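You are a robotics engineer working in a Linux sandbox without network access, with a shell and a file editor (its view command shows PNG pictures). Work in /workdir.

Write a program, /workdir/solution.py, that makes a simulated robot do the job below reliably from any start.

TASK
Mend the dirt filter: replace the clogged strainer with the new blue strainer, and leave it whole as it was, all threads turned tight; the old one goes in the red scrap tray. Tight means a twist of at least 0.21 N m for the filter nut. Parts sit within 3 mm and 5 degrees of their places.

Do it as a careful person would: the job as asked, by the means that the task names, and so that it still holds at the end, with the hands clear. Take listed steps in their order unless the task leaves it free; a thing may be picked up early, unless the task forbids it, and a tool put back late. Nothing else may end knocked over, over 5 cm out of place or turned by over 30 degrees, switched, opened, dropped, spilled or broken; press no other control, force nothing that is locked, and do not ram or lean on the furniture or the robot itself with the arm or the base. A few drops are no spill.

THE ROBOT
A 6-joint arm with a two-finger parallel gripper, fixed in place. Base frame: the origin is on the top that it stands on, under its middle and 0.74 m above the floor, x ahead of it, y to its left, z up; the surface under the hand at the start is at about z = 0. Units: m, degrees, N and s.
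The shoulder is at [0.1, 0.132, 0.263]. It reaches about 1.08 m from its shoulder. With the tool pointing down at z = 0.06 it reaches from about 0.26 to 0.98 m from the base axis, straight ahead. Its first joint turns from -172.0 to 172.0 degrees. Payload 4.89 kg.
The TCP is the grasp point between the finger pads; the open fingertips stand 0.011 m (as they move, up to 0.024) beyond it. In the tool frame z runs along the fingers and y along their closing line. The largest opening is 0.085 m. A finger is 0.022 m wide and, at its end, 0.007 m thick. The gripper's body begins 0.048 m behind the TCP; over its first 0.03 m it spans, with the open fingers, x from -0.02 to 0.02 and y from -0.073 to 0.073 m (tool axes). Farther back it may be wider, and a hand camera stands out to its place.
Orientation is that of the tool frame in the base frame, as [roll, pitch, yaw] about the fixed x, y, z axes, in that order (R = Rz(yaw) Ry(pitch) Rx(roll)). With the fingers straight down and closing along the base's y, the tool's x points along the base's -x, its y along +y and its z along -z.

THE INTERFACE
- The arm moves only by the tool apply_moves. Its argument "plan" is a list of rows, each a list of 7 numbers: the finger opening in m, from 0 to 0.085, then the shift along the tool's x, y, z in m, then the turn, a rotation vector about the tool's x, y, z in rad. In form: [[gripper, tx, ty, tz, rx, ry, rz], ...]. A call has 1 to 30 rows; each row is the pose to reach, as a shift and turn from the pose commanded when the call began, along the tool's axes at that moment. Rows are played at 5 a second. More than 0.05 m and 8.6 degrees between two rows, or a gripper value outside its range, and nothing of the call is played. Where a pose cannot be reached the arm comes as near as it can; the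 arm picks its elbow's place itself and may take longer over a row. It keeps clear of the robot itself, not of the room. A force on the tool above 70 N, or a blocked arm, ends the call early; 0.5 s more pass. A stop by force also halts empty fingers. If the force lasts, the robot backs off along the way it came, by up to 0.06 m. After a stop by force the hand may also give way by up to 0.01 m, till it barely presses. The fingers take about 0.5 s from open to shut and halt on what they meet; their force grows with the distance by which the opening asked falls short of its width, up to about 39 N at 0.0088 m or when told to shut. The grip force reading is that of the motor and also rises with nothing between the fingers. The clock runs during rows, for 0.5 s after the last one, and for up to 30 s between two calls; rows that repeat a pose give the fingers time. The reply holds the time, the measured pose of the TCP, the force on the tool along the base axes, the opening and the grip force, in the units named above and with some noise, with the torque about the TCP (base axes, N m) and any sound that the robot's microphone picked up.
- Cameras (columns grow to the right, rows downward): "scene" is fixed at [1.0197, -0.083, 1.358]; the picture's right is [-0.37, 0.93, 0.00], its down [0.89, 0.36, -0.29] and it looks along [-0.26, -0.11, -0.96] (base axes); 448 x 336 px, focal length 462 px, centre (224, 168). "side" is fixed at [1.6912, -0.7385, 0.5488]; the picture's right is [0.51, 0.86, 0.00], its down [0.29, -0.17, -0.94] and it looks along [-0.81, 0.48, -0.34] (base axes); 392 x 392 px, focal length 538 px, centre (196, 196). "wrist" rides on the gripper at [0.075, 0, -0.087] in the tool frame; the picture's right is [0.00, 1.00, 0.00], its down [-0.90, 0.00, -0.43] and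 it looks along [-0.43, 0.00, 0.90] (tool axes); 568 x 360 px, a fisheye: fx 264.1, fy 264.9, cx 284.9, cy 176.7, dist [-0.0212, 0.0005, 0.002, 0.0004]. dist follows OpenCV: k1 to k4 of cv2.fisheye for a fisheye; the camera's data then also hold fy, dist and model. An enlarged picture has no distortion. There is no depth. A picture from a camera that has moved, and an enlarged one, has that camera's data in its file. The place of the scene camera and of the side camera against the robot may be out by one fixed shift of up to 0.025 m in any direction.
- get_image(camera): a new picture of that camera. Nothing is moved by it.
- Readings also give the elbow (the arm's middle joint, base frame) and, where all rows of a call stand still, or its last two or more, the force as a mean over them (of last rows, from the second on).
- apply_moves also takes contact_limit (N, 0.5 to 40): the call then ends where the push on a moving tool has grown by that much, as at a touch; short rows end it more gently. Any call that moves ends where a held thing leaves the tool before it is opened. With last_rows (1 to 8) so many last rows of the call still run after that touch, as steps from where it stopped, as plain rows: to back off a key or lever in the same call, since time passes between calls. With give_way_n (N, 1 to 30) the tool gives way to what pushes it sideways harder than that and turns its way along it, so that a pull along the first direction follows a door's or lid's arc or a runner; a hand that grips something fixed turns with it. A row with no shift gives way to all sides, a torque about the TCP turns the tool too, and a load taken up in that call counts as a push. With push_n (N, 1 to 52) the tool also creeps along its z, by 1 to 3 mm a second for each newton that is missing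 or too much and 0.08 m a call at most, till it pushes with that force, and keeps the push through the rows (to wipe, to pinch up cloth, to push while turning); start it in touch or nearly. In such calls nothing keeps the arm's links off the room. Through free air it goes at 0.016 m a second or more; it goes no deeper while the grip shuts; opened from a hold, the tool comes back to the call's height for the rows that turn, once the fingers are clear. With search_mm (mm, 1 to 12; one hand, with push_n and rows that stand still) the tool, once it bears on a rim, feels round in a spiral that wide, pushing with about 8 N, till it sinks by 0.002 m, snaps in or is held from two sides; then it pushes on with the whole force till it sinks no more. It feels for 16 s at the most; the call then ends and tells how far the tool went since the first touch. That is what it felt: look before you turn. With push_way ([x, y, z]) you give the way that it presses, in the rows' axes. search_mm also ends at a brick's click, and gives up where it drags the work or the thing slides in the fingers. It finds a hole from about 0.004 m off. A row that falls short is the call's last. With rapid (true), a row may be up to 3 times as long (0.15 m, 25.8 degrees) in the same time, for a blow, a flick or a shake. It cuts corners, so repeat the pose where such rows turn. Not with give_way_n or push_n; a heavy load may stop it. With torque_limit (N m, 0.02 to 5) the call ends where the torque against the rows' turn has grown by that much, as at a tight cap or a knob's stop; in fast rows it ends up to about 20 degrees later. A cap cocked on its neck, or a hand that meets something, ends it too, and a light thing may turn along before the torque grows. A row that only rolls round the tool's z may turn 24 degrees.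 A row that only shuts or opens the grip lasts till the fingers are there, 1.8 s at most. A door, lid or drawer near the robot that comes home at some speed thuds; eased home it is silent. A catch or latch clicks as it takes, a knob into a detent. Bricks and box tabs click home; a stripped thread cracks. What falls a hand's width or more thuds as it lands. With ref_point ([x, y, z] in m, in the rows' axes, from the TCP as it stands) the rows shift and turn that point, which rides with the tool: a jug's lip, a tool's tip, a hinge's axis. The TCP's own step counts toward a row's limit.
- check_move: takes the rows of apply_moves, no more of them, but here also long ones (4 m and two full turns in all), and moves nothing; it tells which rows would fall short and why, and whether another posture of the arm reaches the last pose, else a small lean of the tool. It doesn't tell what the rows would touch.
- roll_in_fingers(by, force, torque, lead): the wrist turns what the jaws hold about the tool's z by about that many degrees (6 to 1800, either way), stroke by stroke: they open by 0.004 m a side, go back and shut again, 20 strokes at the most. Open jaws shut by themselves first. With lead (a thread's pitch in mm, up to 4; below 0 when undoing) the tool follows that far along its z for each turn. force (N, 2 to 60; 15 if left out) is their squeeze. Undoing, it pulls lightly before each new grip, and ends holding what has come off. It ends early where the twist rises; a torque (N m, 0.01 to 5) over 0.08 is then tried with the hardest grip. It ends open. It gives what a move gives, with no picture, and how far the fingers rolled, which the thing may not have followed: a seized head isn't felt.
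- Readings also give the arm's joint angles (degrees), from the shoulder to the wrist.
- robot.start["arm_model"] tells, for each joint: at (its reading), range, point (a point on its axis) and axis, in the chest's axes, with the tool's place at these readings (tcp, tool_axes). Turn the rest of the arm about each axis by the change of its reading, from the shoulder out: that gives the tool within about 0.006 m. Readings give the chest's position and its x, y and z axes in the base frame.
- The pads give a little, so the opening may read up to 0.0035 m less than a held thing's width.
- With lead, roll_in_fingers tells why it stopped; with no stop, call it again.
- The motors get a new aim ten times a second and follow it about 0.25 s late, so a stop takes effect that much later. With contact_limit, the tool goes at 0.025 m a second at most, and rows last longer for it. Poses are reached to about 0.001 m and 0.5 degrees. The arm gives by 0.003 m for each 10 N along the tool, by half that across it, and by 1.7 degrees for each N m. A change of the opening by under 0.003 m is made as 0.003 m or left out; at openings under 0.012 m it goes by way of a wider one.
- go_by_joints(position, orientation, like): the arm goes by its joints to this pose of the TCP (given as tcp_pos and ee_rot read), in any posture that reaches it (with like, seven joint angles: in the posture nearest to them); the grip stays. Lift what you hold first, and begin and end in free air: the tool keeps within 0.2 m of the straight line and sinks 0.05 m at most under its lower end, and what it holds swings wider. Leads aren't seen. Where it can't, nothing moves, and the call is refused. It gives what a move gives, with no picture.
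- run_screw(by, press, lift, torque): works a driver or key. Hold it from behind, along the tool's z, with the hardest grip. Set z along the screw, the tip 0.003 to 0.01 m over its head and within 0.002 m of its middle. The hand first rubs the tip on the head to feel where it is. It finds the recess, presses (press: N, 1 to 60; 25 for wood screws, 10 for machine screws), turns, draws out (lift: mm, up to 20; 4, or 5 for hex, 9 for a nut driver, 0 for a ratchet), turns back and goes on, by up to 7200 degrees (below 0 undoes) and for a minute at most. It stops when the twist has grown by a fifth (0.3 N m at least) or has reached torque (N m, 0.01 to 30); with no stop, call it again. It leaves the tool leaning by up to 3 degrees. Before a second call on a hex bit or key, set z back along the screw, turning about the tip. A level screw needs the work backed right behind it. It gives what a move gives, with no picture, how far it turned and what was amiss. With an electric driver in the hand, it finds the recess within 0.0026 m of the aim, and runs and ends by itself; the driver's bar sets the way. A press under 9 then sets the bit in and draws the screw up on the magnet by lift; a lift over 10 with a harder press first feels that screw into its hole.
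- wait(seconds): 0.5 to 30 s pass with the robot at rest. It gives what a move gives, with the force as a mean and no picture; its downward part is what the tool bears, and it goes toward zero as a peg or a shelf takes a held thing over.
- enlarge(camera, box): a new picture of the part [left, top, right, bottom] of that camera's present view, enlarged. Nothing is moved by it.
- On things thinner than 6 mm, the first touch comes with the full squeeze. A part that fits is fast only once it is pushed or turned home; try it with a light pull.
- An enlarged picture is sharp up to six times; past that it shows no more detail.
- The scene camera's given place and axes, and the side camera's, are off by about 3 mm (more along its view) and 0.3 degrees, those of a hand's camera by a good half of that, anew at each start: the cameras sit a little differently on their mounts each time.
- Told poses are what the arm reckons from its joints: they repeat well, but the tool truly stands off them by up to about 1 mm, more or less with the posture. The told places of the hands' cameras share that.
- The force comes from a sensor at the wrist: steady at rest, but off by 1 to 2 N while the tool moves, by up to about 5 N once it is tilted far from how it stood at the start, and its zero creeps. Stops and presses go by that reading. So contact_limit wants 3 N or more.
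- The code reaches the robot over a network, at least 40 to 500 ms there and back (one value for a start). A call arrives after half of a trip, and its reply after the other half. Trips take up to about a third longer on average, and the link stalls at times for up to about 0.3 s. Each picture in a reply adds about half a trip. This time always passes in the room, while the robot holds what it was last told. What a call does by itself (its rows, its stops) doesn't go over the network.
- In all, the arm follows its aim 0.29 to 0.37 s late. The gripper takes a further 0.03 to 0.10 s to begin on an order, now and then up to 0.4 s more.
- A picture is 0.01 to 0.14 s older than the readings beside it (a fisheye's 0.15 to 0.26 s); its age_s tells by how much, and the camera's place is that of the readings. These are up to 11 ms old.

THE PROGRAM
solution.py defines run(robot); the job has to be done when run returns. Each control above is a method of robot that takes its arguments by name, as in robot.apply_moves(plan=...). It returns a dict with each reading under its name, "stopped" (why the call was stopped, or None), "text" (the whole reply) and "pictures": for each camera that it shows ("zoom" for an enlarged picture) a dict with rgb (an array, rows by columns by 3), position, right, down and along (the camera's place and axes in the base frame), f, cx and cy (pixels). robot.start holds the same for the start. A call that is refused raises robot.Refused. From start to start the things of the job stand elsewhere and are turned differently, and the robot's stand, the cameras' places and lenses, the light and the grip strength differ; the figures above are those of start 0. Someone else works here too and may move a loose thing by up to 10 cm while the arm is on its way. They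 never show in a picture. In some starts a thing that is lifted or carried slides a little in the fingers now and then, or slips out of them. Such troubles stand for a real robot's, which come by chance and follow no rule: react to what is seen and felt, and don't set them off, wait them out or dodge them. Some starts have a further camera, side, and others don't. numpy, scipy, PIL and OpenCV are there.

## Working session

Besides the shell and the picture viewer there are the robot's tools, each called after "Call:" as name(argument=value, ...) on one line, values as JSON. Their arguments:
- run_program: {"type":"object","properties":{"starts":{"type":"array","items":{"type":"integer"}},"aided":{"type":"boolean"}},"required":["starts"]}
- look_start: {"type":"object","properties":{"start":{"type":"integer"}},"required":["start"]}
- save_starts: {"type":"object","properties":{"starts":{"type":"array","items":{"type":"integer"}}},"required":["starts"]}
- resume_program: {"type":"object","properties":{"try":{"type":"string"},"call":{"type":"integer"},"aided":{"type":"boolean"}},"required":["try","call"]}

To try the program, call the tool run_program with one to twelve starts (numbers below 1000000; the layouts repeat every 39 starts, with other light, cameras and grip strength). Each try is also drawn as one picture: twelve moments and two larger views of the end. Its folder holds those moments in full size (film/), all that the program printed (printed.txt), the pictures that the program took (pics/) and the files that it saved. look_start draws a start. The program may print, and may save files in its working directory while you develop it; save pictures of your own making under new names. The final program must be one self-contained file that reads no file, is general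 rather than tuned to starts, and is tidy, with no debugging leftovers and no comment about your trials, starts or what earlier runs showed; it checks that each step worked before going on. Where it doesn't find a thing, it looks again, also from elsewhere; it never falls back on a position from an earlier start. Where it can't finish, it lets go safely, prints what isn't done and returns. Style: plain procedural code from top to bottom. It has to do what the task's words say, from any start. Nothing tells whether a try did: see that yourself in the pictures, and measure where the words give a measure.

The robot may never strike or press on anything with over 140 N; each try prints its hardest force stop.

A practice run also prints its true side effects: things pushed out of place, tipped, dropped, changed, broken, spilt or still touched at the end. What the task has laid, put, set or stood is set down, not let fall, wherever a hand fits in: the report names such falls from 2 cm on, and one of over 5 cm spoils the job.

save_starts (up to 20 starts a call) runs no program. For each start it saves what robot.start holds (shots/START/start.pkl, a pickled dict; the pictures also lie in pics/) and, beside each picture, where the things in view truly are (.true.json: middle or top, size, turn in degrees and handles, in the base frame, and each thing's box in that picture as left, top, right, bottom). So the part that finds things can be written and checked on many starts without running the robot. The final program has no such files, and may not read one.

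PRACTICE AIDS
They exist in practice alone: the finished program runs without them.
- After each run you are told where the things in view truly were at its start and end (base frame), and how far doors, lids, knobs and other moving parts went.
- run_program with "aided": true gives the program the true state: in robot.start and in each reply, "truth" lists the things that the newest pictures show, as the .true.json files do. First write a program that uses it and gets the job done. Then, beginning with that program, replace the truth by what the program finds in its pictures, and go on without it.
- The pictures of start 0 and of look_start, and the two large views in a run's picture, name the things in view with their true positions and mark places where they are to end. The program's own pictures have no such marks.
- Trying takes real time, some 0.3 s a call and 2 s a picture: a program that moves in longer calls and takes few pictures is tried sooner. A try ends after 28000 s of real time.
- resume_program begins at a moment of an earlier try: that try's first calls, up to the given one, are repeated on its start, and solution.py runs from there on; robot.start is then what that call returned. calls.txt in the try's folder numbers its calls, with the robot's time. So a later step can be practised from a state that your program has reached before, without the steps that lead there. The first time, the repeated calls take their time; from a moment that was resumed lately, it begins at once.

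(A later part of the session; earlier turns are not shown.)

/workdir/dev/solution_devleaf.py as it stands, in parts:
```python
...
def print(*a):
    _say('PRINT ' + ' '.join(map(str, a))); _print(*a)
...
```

View /tmp/v.png

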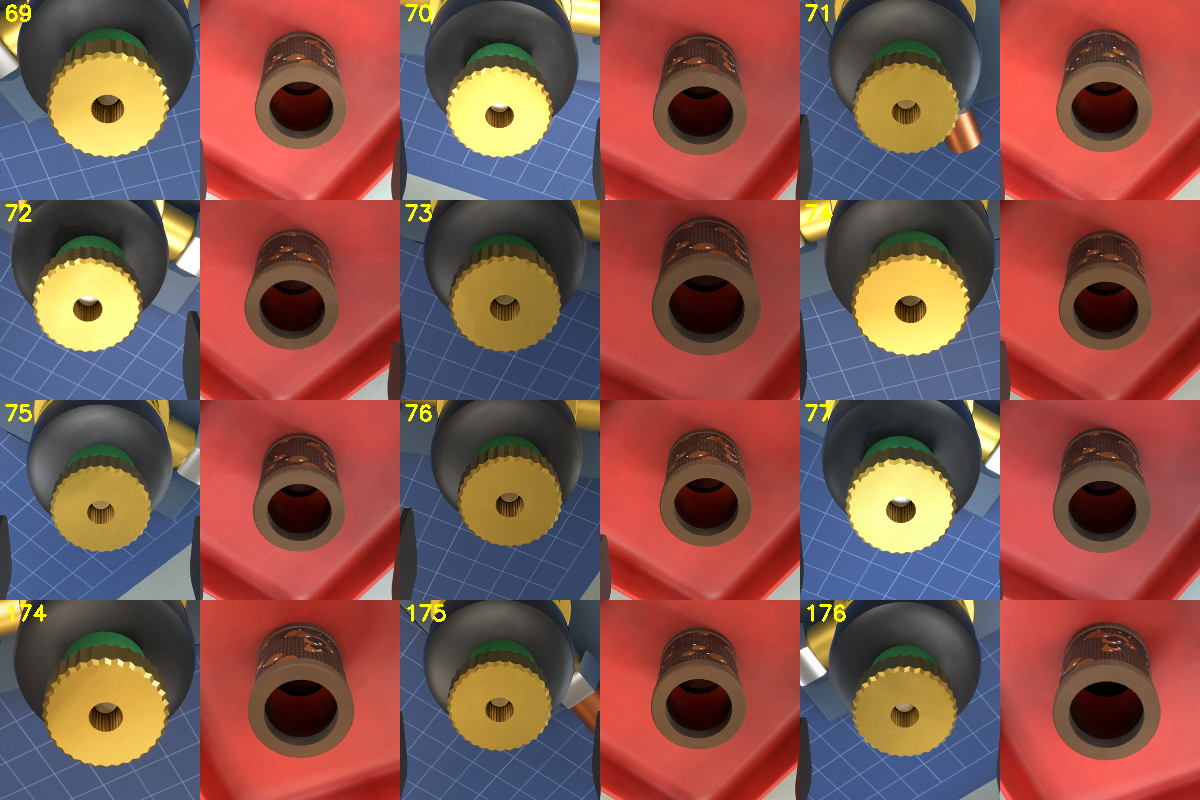

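View /workdir/runs/043_start72/film.png

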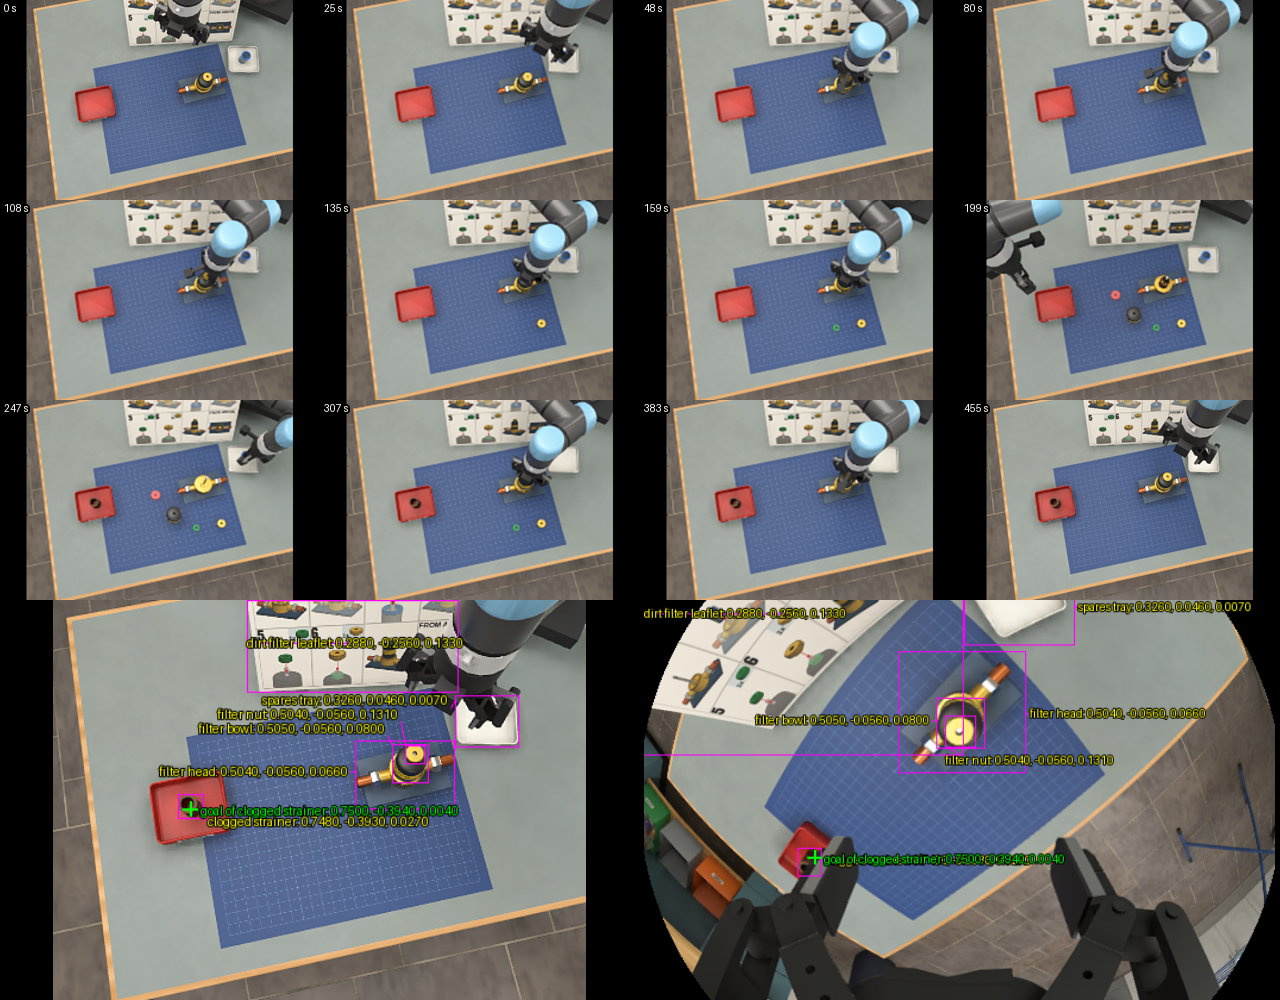

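Call:
run_program(starts=[177,181,182,183,185,236,239,240,241,246,249,250])

```text
start 177: the program ran to its end; ended at 443 s after 314 calls; force stops 0; side effects: none; picture: runs/044_start177/film.png
truly, at the start (base frame, m): filter head middle [0.673, -0.075, 0.066], turned 121.0 degrees; blue strainer middle [0.42, 0.021, 0.027], turned 164.0 degrees; filter bowl middle [0.673, -0.075, 0.08], turned 121.0 degrees; seal collar middle [0.673, -0.075, 0.118], turned 121.0 degrees; filter nut middle [0.673, -0.075, 0.131], turned 121.0 degrees; scrap top [0.896, -0.377, 0.004], turned 135.0 degrees; spares tray middle [0.42, 0.021, 0.007], turned 164.0 degrees
truly, at the end (base frame, m): filter head middle [0.673, -0.075, 0.066], turned 121.0 degrees; blue strainer middle [0.673, -0.075, 0.069], turned 161.0 degrees; filter bowl middle [0.673, -0.074, 0.08], turned 121.0 degrees; seal collar middle [0.673, -0.075, 0.118], turned 119.0 degrees; filter nut middle [0.673, -0.075, 0.131], turned 152.0 degrees; clogged strainer middle [0.89, -0.373, 0.027], turned 122.0 degrees; scrap top [0.896, -0.377, 0.004], turned 135.0 degrees; spares tray middle [0.42, 0.021, 0.007], turned 164.0 degrees
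Done: the blue strainer is in, the nut is tight and the clogged strainer is in the scrap tray.

start 181: the program ran to its end; ended at 508 s after 326 calls; force stops 0; side effects: none; picture: runs/044_start181/film.png
truly, at the start (base frame, m): filter head middle [0.277, -0.53, 0.066], turned 68.0 degrees; blue strainer middle [0.178, -0.258, 0.027], turned 96.0 degrees; filter bowl middle [0.277, -0.53, 0.08], turned 68.0 degrees; seal collar middle [0.277, -0.53, 0.118], turned 68.0 degrees; filter nut middle [0.277, -0.53, 0.131], turned 68.0 degrees; scrap top [0.248, -0.868, 0.004], turned 90.0 degrees; spares tray middle [0.178, -0.258, 0.007], turned 96.0 degrees; dirt filter leaflet middle [-0.027, -0.465, 0.133], turned 86.0 degrees
truly, at the end (base frame, m): filter head middle [0.277, -0.529, 0.066], turned 68.0 degrees; blue strainer middle [0.277, -0.53, 0.069], turned 98.0 degrees; filter bowl middle [0.277, -0.529, 0.08], turned 70.0 degrees; seal collar middle [0.277, -0.529, 0.118], turned 68.0 degrees; filter nut middle [0.277, -0.529, 0.131], turned 132.0 degrees; clogged strainer middle [0.249, -0.866, 0.027], turned 69.0 degrees; scrap top [0.248, -0.868, 0.004], turned 90.0 degrees; dirt filter leaflet middle [-0.027, -0.465, 0.133], turned 86.0 degrees
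Done: the blue strainer is in, the nut is tight and the clogged strainer is in the scrap tray.

start 182: the program ran to its end; ended at 494 s after 334 calls; force stops 0; side effects: none; picture: runs/044_start182/film.png
truly, at the start (base frame, m): filter head middle [0.041, 0.53, 0.066], turned -105.0 degrees; blue strainer middle [-0.093, 0.321, 0.027], turned -148.0 degrees; filter bowl middle [0.041, 0.53, 0.08], turned -105.0 degrees; seal collar middle [0.041, 0.53, 0.118], turned -105.0 degrees; filter nut middle [0.041, 0.53, 0.131], turned -105.0 degrees; scrap top [0.291, 0.849, 0.004], turned -130.0 degrees; dirt filter leaflet middle [0.22, 0.307, 0.133], turned -117.0 degrees; spares tray middle [-0.093, 0.321, 0.007], turned -148.0 degrees
truly, at the end (base frame, m): filter head middle [0.041, 0.53, 0.066], turned -105.0 degrees; blue strainer middle [0.042, 0.531, 0.069], turned -149.0 degrees; filter bowl middle [0.042, 0.53, 0.08], turned -106.0 degrees; seal collar middle [0.041, 0.53, 0.118], turned -108.0 degrees; filter nut middle [0.041, 0.53, 0.131], turned -70.0 degrees; clogged strainer middle [0.291, 0.848, 0.027], turned -106.0 degrees; scrap top [0.291, 0.849, 0.004], turned -130.0 degrees; dirt filter leaflet middle [0.22, 0.307, 0.133], turned -117.0 degrees; spares tray middle [-0.093, 0.321, 0.007], turned -148.0 degrees
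Done: the blue strainer is in, the nut is tight and the clogged strainer is in the scrap tray.

start 183: the program ran to its end; ended at 526 s after 319 calls; force stops 0; side effects: none; picture: runs/044_start183/film.png
truly, at the start (base frame, m): filter head middle [0.292, -0.513, 0.066], turned 103.0 degrees; blue strainer middle [0.271, -0.231, 0.027], turned 92.0 degrees; filter bowl middle [0.292, -0.513, 0.08], turned 103.0 degrees; seal collar middle [0.292, -0.513, 0.118], turned 103.0 degrees; filter nut middle [0.292, -0.513, 0.131], turned 103.0 degrees; scrap top [0.275, -0.862, 0.004], turned 86.0 degrees; dirt filter leaflet middle [-0.025, -0.464, 0.133], turned 78.0 degrees
truly, at the end (base frame, m): filter head middle [0.292, -0.513, 0.066], turned 103.0 degrees; blue strainer middle [0.292, -0.513, 0.069], turned 92.0 degrees; filter bowl middle [0.292, -0.512, 0.08], turned 104.0 degrees; seal collar middle [0.291, -0.513, 0.118], turned 97.0 degrees; filter nut middle [0.292, -0.513, 0.131], turned 136.0 degrees; clogged strainer middle [0.274, -0.858, 0.027], turned 102.0 degrees; scrap top [0.275, -0.862, 0.004], turned 86.0 degrees; dirt filter leaflet middle [-0.025, -0.464, 0.133], turned 78.0 degrees
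Done: the blue strainer is in, the nut is tight and the clogged strainer is in the scrap tray.

start 185: the program ran to its end; ended at 476 s after 330 calls; force stops 0; side effects: none; picture: runs/044_start185/film.png
truly, at the start (base frame, m): filter head middle [0.209, -0.493, 0.066], turned 82.0 degrees; blue strainer middle [0.204, -0.225, 0.027], turned 66.0 degrees; filter bowl middle [0.209, -0.493, 0.08], turned 82.0 degrees; seal collar middle [0.209, -0.493, 0.118], turned 82.0 degrees; filter nut middle [0.209, -0.493, 0.131], turned 82.0 degrees; scrap top [0.231, -0.864, 0.004], turned 88.0 degrees; dirt filter leaflet middle [-0.022, -0.533, 0.133], turned 81.0 degrees; spares tray middle [0.204, -0.225, 0.007], turned 66.0 degrees
truly, at the end (base frame, m): filter head middle [0.209, -0.493, 0.066], turned 82.0 degrees; blue strainer middle [0.209, -0.493, 0.069], turned 66.0 degrees; filter bowl middle [0.209, -0.493, 0.08], turned 83.0 degrees; seal collar middle [0.209, -0.493, 0.118], turned 88.0 degrees; filter nut middle [0.209, -0.493, 0.131], turned 129.0 degrees; clogged strainer middle [0.23, -0.862, 0.027], turned 83.0 degrees; scrap top [0.231, -0.864, 0.004], turned 88.0 degrees; dirt filter leaflet middle [-0.022, -0.533, 0.133], turned 81.0 degrees; spares tray middle [0.204, -0.225, 0.007], turned 66.0 degrees
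Done: the blue strainer is in, the nut is tight and the clogged strainer is in the scrap tray.

start 236: the program ran to its end; ended at 567 s after 382 calls; force stops 0; side effects: none; picture: runs/044_start236/film.png
truly, at the start (base frame, m): filter head middle [0.571, -0.015, 0.066], turned 111.0 degrees; blue strainer middle [0.35, 0.082, 0.027], turned 126.0 degrees; filter bowl middle [0.571, -0.015, 0.08], turned 111.0 degrees; seal collar middle [0.571, -0.015, 0.118], turned 111.0 degrees; filter nut middle [0.571, -0.015, 0.131], turned 111.0 degrees; scrap top [0.815, -0.318, 0.004], turned 134.0 degrees; dirt filter leaflet middle [0.356, -0.233, 0.133], turned 142.0 degrees
truly, at the end (base frame, m): filter head middle [0.571, -0.015, 0.066], turned 111.0 degrees; blue strainer middle [0.572, -0.014, 0.069], turned 126.0 degrees; filter bowl middle [0.571, -0.015, 0.08], turned 111.0 degrees; seal collar middle [0.571, -0.015, 0.118], turned 114.0 degrees; filter nut middle [0.571, -0.015, 0.131], turned 156.0 degrees; clogged strainer middle [0.815, -0.317, 0.027], turned 58.0 degrees; scrap top [0.815, -0.318, 0.004], turned 134.0 degrees; dirt filter leaflet middle [0.356, -0.233, 0.133], turned 142.0 degrees; spares tray middle [0.35, 0.082, 0.007], turned 126.0 degrees
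the clogged strainer slipped out of the fingers; trying again
the ring magnet slipped out of the fingers; trying again
Done: the blue strainer is in, the nut is tight and the clogged strainer is in the scrap tray.

start 239: the program ran to its end; ended at 489 s after 330 calls; force stops 0; side effects: none; picture: runs/044_start239/film.png
truly, at the start (base frame, m): filter head middle [0.509, 0.0, 0.066], turned 167.0 degrees; blue strainer middle [0.27, 0.114, 0.027], turned 143.0 degrees; filter bowl middle [0.509, 0.0, 0.08], turned 167.0 degrees; seal collar middle [0.509, 0.0, 0.118], turned 167.0 degrees; filter nut middle [0.509, 0.0, 0.131], turned 167.0 degrees; scrap top [0.801, -0.255, 0.004], turned 140.0 degrees; dirt filter leaflet middle [0.328, -0.254, 0.133], turned 127.0 degrees; spares tray middle [0.27, 0.114, 0.007], turned 143.0 degrees
truly, at the end (base frame, m): filter head middle [0.509, 0.0, 0.066], turned 167.0 degrees; blue strainer middle [0.509, 0.0, 0.069], turned 143.0 degrees; filter bowl middle [0.508, 0.001, 0.08], turned 165.0 degrees; seal collar middle [0.508, 0.0, 0.118], turned 159.0 degrees; filter nut middle [0.509, 0.0, 0.131], turned -164.0 degrees; clogged strainer middle [0.798, -0.254, 0.027], turned 166.0 degrees; scrap top [0.801, -0.255, 0.004], turned 140.0 degrees; dirt filter leaflet middle [0.328, -0.254, 0.133], turned 127.0 degrees; spares tray middle [0.271, 0.114, 0.007], turned 143.0 degrees
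Done: the blue strainer is in, the nut is tight and the clogged strainer is in the scrap tray.

start 240: the program ran to its end; ended at 499 s after 325 calls; force stops 0; side effects: none; picture: runs/044_start240/film.png
truly, at the start (base frame, m): filter head middle [0.606, 0.001, 0.066], turned 138.0 degrees; blue strainer middle [0.377, 0.043, 0.027], turned 134.0 degrees; filter bowl middle [0.606, 0.001, 0.08], turned 138.0 degrees; seal collar middle [0.606, 0.001, 0.118], turned 138.0 degrees; filter nut middle [0.606, 0.001, 0.131], turned 138.0 degrees; scrap top [0.884, -0.307, 0.004], turned 139.0 degrees
truly, at the end (base frame, m): filter head middle [0.606, 0.001, 0.066], turned 138.0 degrees; blue strainer middle [0.606, 0.001, 0.069], turned 134.0 degrees; filter bowl middle [0.606, 0.001, 0.08], turned 137.0 degrees; seal collar middle [0.606, 0.001, 0.118], turned 138.0 degrees; filter nut middle [0.606, 0.001, 0.131], turned -156.0 degrees; clogged strainer middle [0.883, -0.306, 0.027], turned 137.0 degrees; scrap top [0.884, -0.307, 0.004], turned 139.0 degrees; spares tray middle [0.377, 0.043, 0.007], turned 134.0 degrees; dirt filter leaflet middle [0.343, -0.24, 0.133], turned 145.0 degrees
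Done: the blue strainer is in, the nut is tight and the clogged strainer is in the scrap tray.

start 241: the program ran to its end; ended at 496 s after 353 calls; force stops 0; side effects: none; picture: runs/044_start241/film.png
truly, at the start (base frame, m): filter head middle [0.002, 0.544, 0.066], turned -116.0 degrees; blue strainer middle [-0.064, 0.334, 0.027], turned -115.0 degrees; filter bowl middle [0.002, 0.544, 0.08], turned -116.0 degrees; seal collar middle [0.002, 0.544, 0.118], turned -116.0 degrees; filter nut middle [0.002, 0.544, 0.131], turned -116.0 degrees; scrap top [0.275, 0.864, 0.004], turned -128.0 degrees; dirt filter leaflet middle [0.226, 0.379, 0.133], turned -128.0 degrees; spares tray middle [-0.064, 0.334, 0.007], turned -115.0 degrees
truly, at the end (base frame, m): filter head middle [0.002, 0.544, 0.066], turned -116.0 degrees; blue strainer middle [0.001, 0.544, 0.069], turned -115.0 degrees; filter bowl middle [0.002, 0.543, 0.08], turned -115.0 degrees; seal collar middle [0.001, 0.544, 0.118], turned -114.0 degrees; filter nut middle [0.002, 0.544, 0.131], turned -63.0 degrees; clogged strainer middle [0.273, 0.861, 0.027], turned -114.0 degrees; scrap top [0.275, 0.864, 0.004], turned -128.0 degrees; dirt filter leaflet middle [0.226, 0.379, 0.133], turned -128.0 degrees; spares tray middle [-0.064, 0.334, 0.007], turned -115.0 degrees
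the fingers did not close on the nut; trying again
Done: the blue strainer is in, the nut is tight and the clogged strainer is in the scrap tray.

start 246: the program ran to its end; ended at 631 s after 399 calls; force stops 0; side effects: none; picture: runs/044_start246/film.png
truly, at the start (base frame, m): filter head middle [0.267, -0.464, 0.066], turned 127.0 degrees; blue strainer middle [0.067, -0.327, 0.027], turned 123.0 degrees; filter bowl middle [0.267, -0.464, 0.08], turned 127.0 degrees; seal collar middle [0.267, -0.464, 0.118], turned 127.0 degrees; filter nut middle [0.267, -0.464, 0.131], turned 127.0 degrees; scrap top [0.525, -0.74, 0.004], turned 132.0 degrees; dirt filter leaflet middle [-0.028, -0.543, 0.133], turned 143.0 degrees; spares tray middle [0.067, -0.327, 0.007], turned 123.0 degrees
truly, at the end (base frame, m): filter head middle [0.267, -0.464, 0.066], turned 127.0 degrees; blue strainer middle [0.267, -0.464, 0.069], turned 118.0 degrees; filter bowl middle [0.266, -0.464, 0.08], turned 130.0 degrees; seal collar middle [0.267, -0.464, 0.118], turned 141.0 degrees; filter nut middle [0.267, -0.464, 0.131], turned 179.0 degrees; clogged strainer middle [0.528, -0.745, 0.027], turned -42.0 degrees; scrap top [0.528, -0.743, 0.004], turned 132.0 degrees; dirt filter leaflet middle [-0.028, -0.543, 0.133], turned 143.0 degrees; spares tray middle [0.067, -0.327, 0.007], turned 123.0 degrees
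the clogged strainer slipped out of the fingers; trying again
the clogged strainer slipped out of the fingers; trying again
the fingers did not close on the ring magnet; trying again
Done: the blue strainer is in, the nut is tight and the clogged strainer is in the scrap tray.

start 249: the program ran to its end; ended at 514 s after 364 calls; force stops 0; side effects: none; picture: runs/044_start249/film.png
truly, at the start (base frame, m): filter head middle [0.23, -0.523, 0.066], turned 116.0 degrees; blue strainer middle [0.019, -0.411, 0.027], turned 137.0 degrees; filter bowl middle [0.23, -0.523, 0.08], turned 116.0 degrees; seal collar middle [0.23, -0.523, 0.118], turned 116.0 degrees; filter nut middle [0.23, -0.523, 0.131], turned 116.0 degrees; scrap top [0.505, -0.769, 0.004], turned 137.0 degrees; dirt filter leaflet middle [0.062, -0.715, 0.133], turned 143.0 degrees; spares tray middle [0.019, -0.411, 0.007], turned 137.0 degrees
truly, at the end (base frame, m): filter head middle [0.23, -0.522, 0.066], turned 116.0 degrees; blue strainer middle [0.231, -0.523, 0.069], turned 137.0 degrees; filter bowl middle [0.23, -0.523, 0.08], turned 116.0 degrees; seal collar middle [0.23, -0.523, 0.118], turned 116.0 degrees; filter nut middle [0.23, -0.522, 0.131], turned -177.0 degrees; clogged strainer middle [0.526, -0.789, 0.027], turned 110.0 degrees; scrap top [0.505, -0.769, 0.004], turned 137.0 degrees; dirt filter leaflet middle [0.062, -0.715, 0.133], turned 143.0 degrees; spares tray middle [0.018, -0.411, 0.007], turned 137.0 degrees
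Done: the blue strainer is in, the nut is tight and the clogged strainer is in the scrap tray.

start 250: the program ran to its end; ended at 476 s after 329 calls; force stops 0; side effects: none; picture: runs/044_start250/film.png
truly, at the start (base frame, m): filter head middle [0.363, -0.474, 0.066], turned 91.0 degrees; blue strainer middle [0.259, -0.233, 0.027], turned 80.0 degrees; filter bowl middle [0.363, -0.474, 0.08], turned 91.0 degrees; seal collar middle [0.363, -0.474, 0.118], turned 91.0 degrees; filter nut middle [0.363, -0.474, 0.131], turned 91.0 degrees; scrap top [0.293, -0.854, 0.004], turned 88.0 degrees; dirt filter leaflet middle [0.001, -0.516, 0.133], turned 100.0 degrees
truly, at the end (base frame, m): filter head middle [0.363, -0.474, 0.066], turned 91.0 degrees; blue strainer middle [0.363, -0.474, 0.069], turned 81.0 degrees; filter bowl middle [0.363, -0.474, 0.08], turned 90.0 degrees; seal collar middle [0.363, -0.474, 0.118], turned 92.0 degrees; filter nut middle [0.363, -0.474, 0.131], turned 147.0 degrees; clogged strainer middle [0.293, -0.851, 0.027], turned 91.0 degrees; scrap top [0.293, -0.854, 0.004], turned 88.0 degrees; spares tray middle [0.259, -0.233, 0.007], turned 80.0 degrees
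Done: the blue strainer is in, the nut is tight and the clogged strainer is in the scrap tray.
```

```bash
cd /workdir; python - <<'E'
import glob,cv2,numpy as np
ims=[]
for s in [177,181,182,183,185,236,239,240,241,246,249,250]:
    z=sorted(glob.glob(f'runs/044_start{s}/pics/*zoom*.png')); w=sorted(glob.glob(f'runs/044_start{s}/pics/*wrist*.png'))
    def brass(f):
        h=cv2.cvtColor(cv2.imread(f),cv2.COLOR_BGR2HSV); return ((h[...,0]>17)&(h[...,0]<35)&(h[...,1]>60)).mean()>0.12
    nut=[f for f in z[-12:] if brass(f)][-1]
    im=np.hstack([cv2.resize(cv2.imread(nut),(200,200)),cv2.resize(cv2.imread(w[-1])[20:260,164:404],(200,200))]); cv2.putText(im,str(s),(4,20),0,0.7,(0,255,255),2); ims.append(im)
cv2.imwrite('/tmp/v.png',np.vstack([np.hstack(ims[i:i+3]) for i in range(0,12,3)]))
E
cmp solution.py dev/solution_043.py && echo same; grep -nE "#|\"\"\"" solution.py | grep -iE "start [0-9]|trial|earlier run|debug|test" ; python - <<'E'
import ast
t=ast.parse(open('/workdir/solution.py').read())
used={n.id for n in ast.walk(t) if isinstance(n,ast.Name) and isinstance(n.ctx,ast.Load)}
print([n.name for n in t.body if isinstance(n,(ast.FunctionDef,ast.ClassDef)) and n.name not in used],[x.id for n in t.body if isinstance(n,ast.Assign) for x in n.targets if x.id not in used])
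for f in t.body:
    if isinstance(f,ast.FunctionDef):
        st={n.id for n in ast.walk(f) if isinstance(n,ast.Name) and isinstance(n.ctx,ast.Store)}|{a.arg for a in f.args.args}
        ld={n.id for n in ast.walk(f) if isinstance(n,ast.Name) and isinstance(n.ctx,ast.Load)}
        if st-ld-{'_'}: print(f.name,st-ld)
E
```

```text
same
1348:        riding_over = felt < greatest - 0.15  # the twist falls off as the pads pass a rib of the knurl
['run'] []
```

View /tmp/v.png

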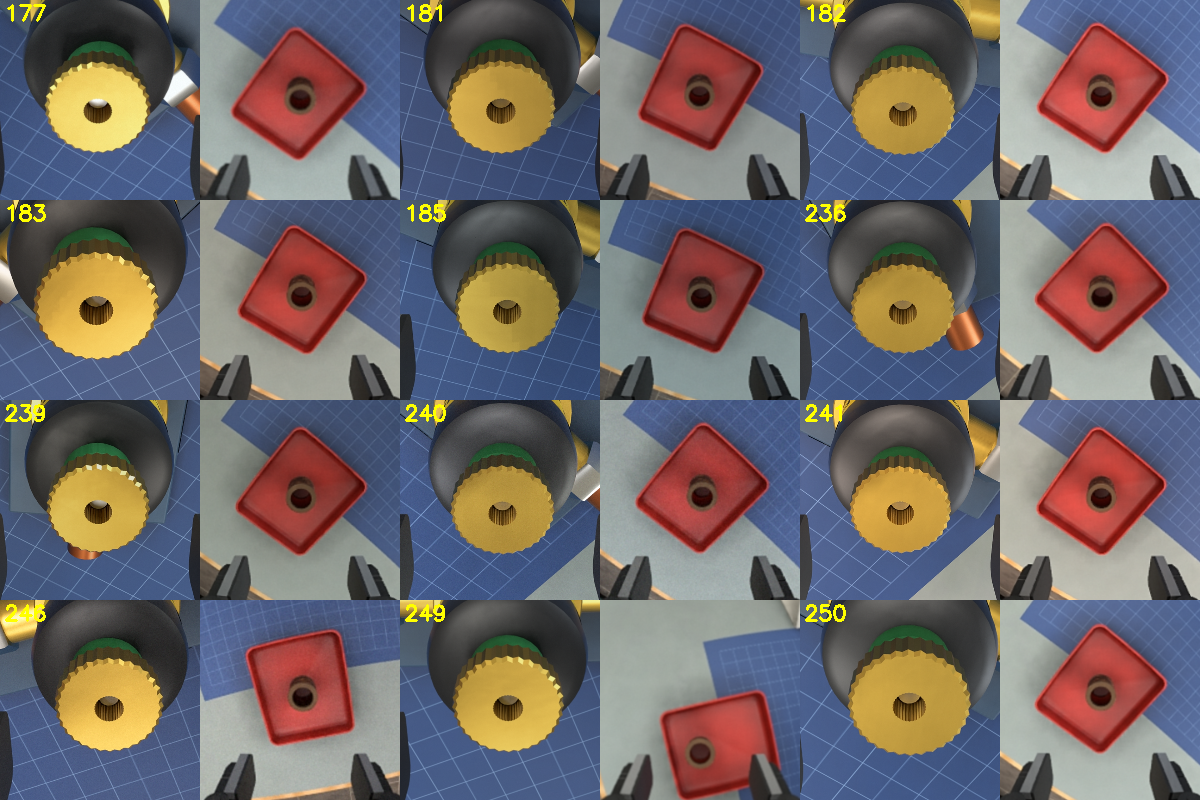

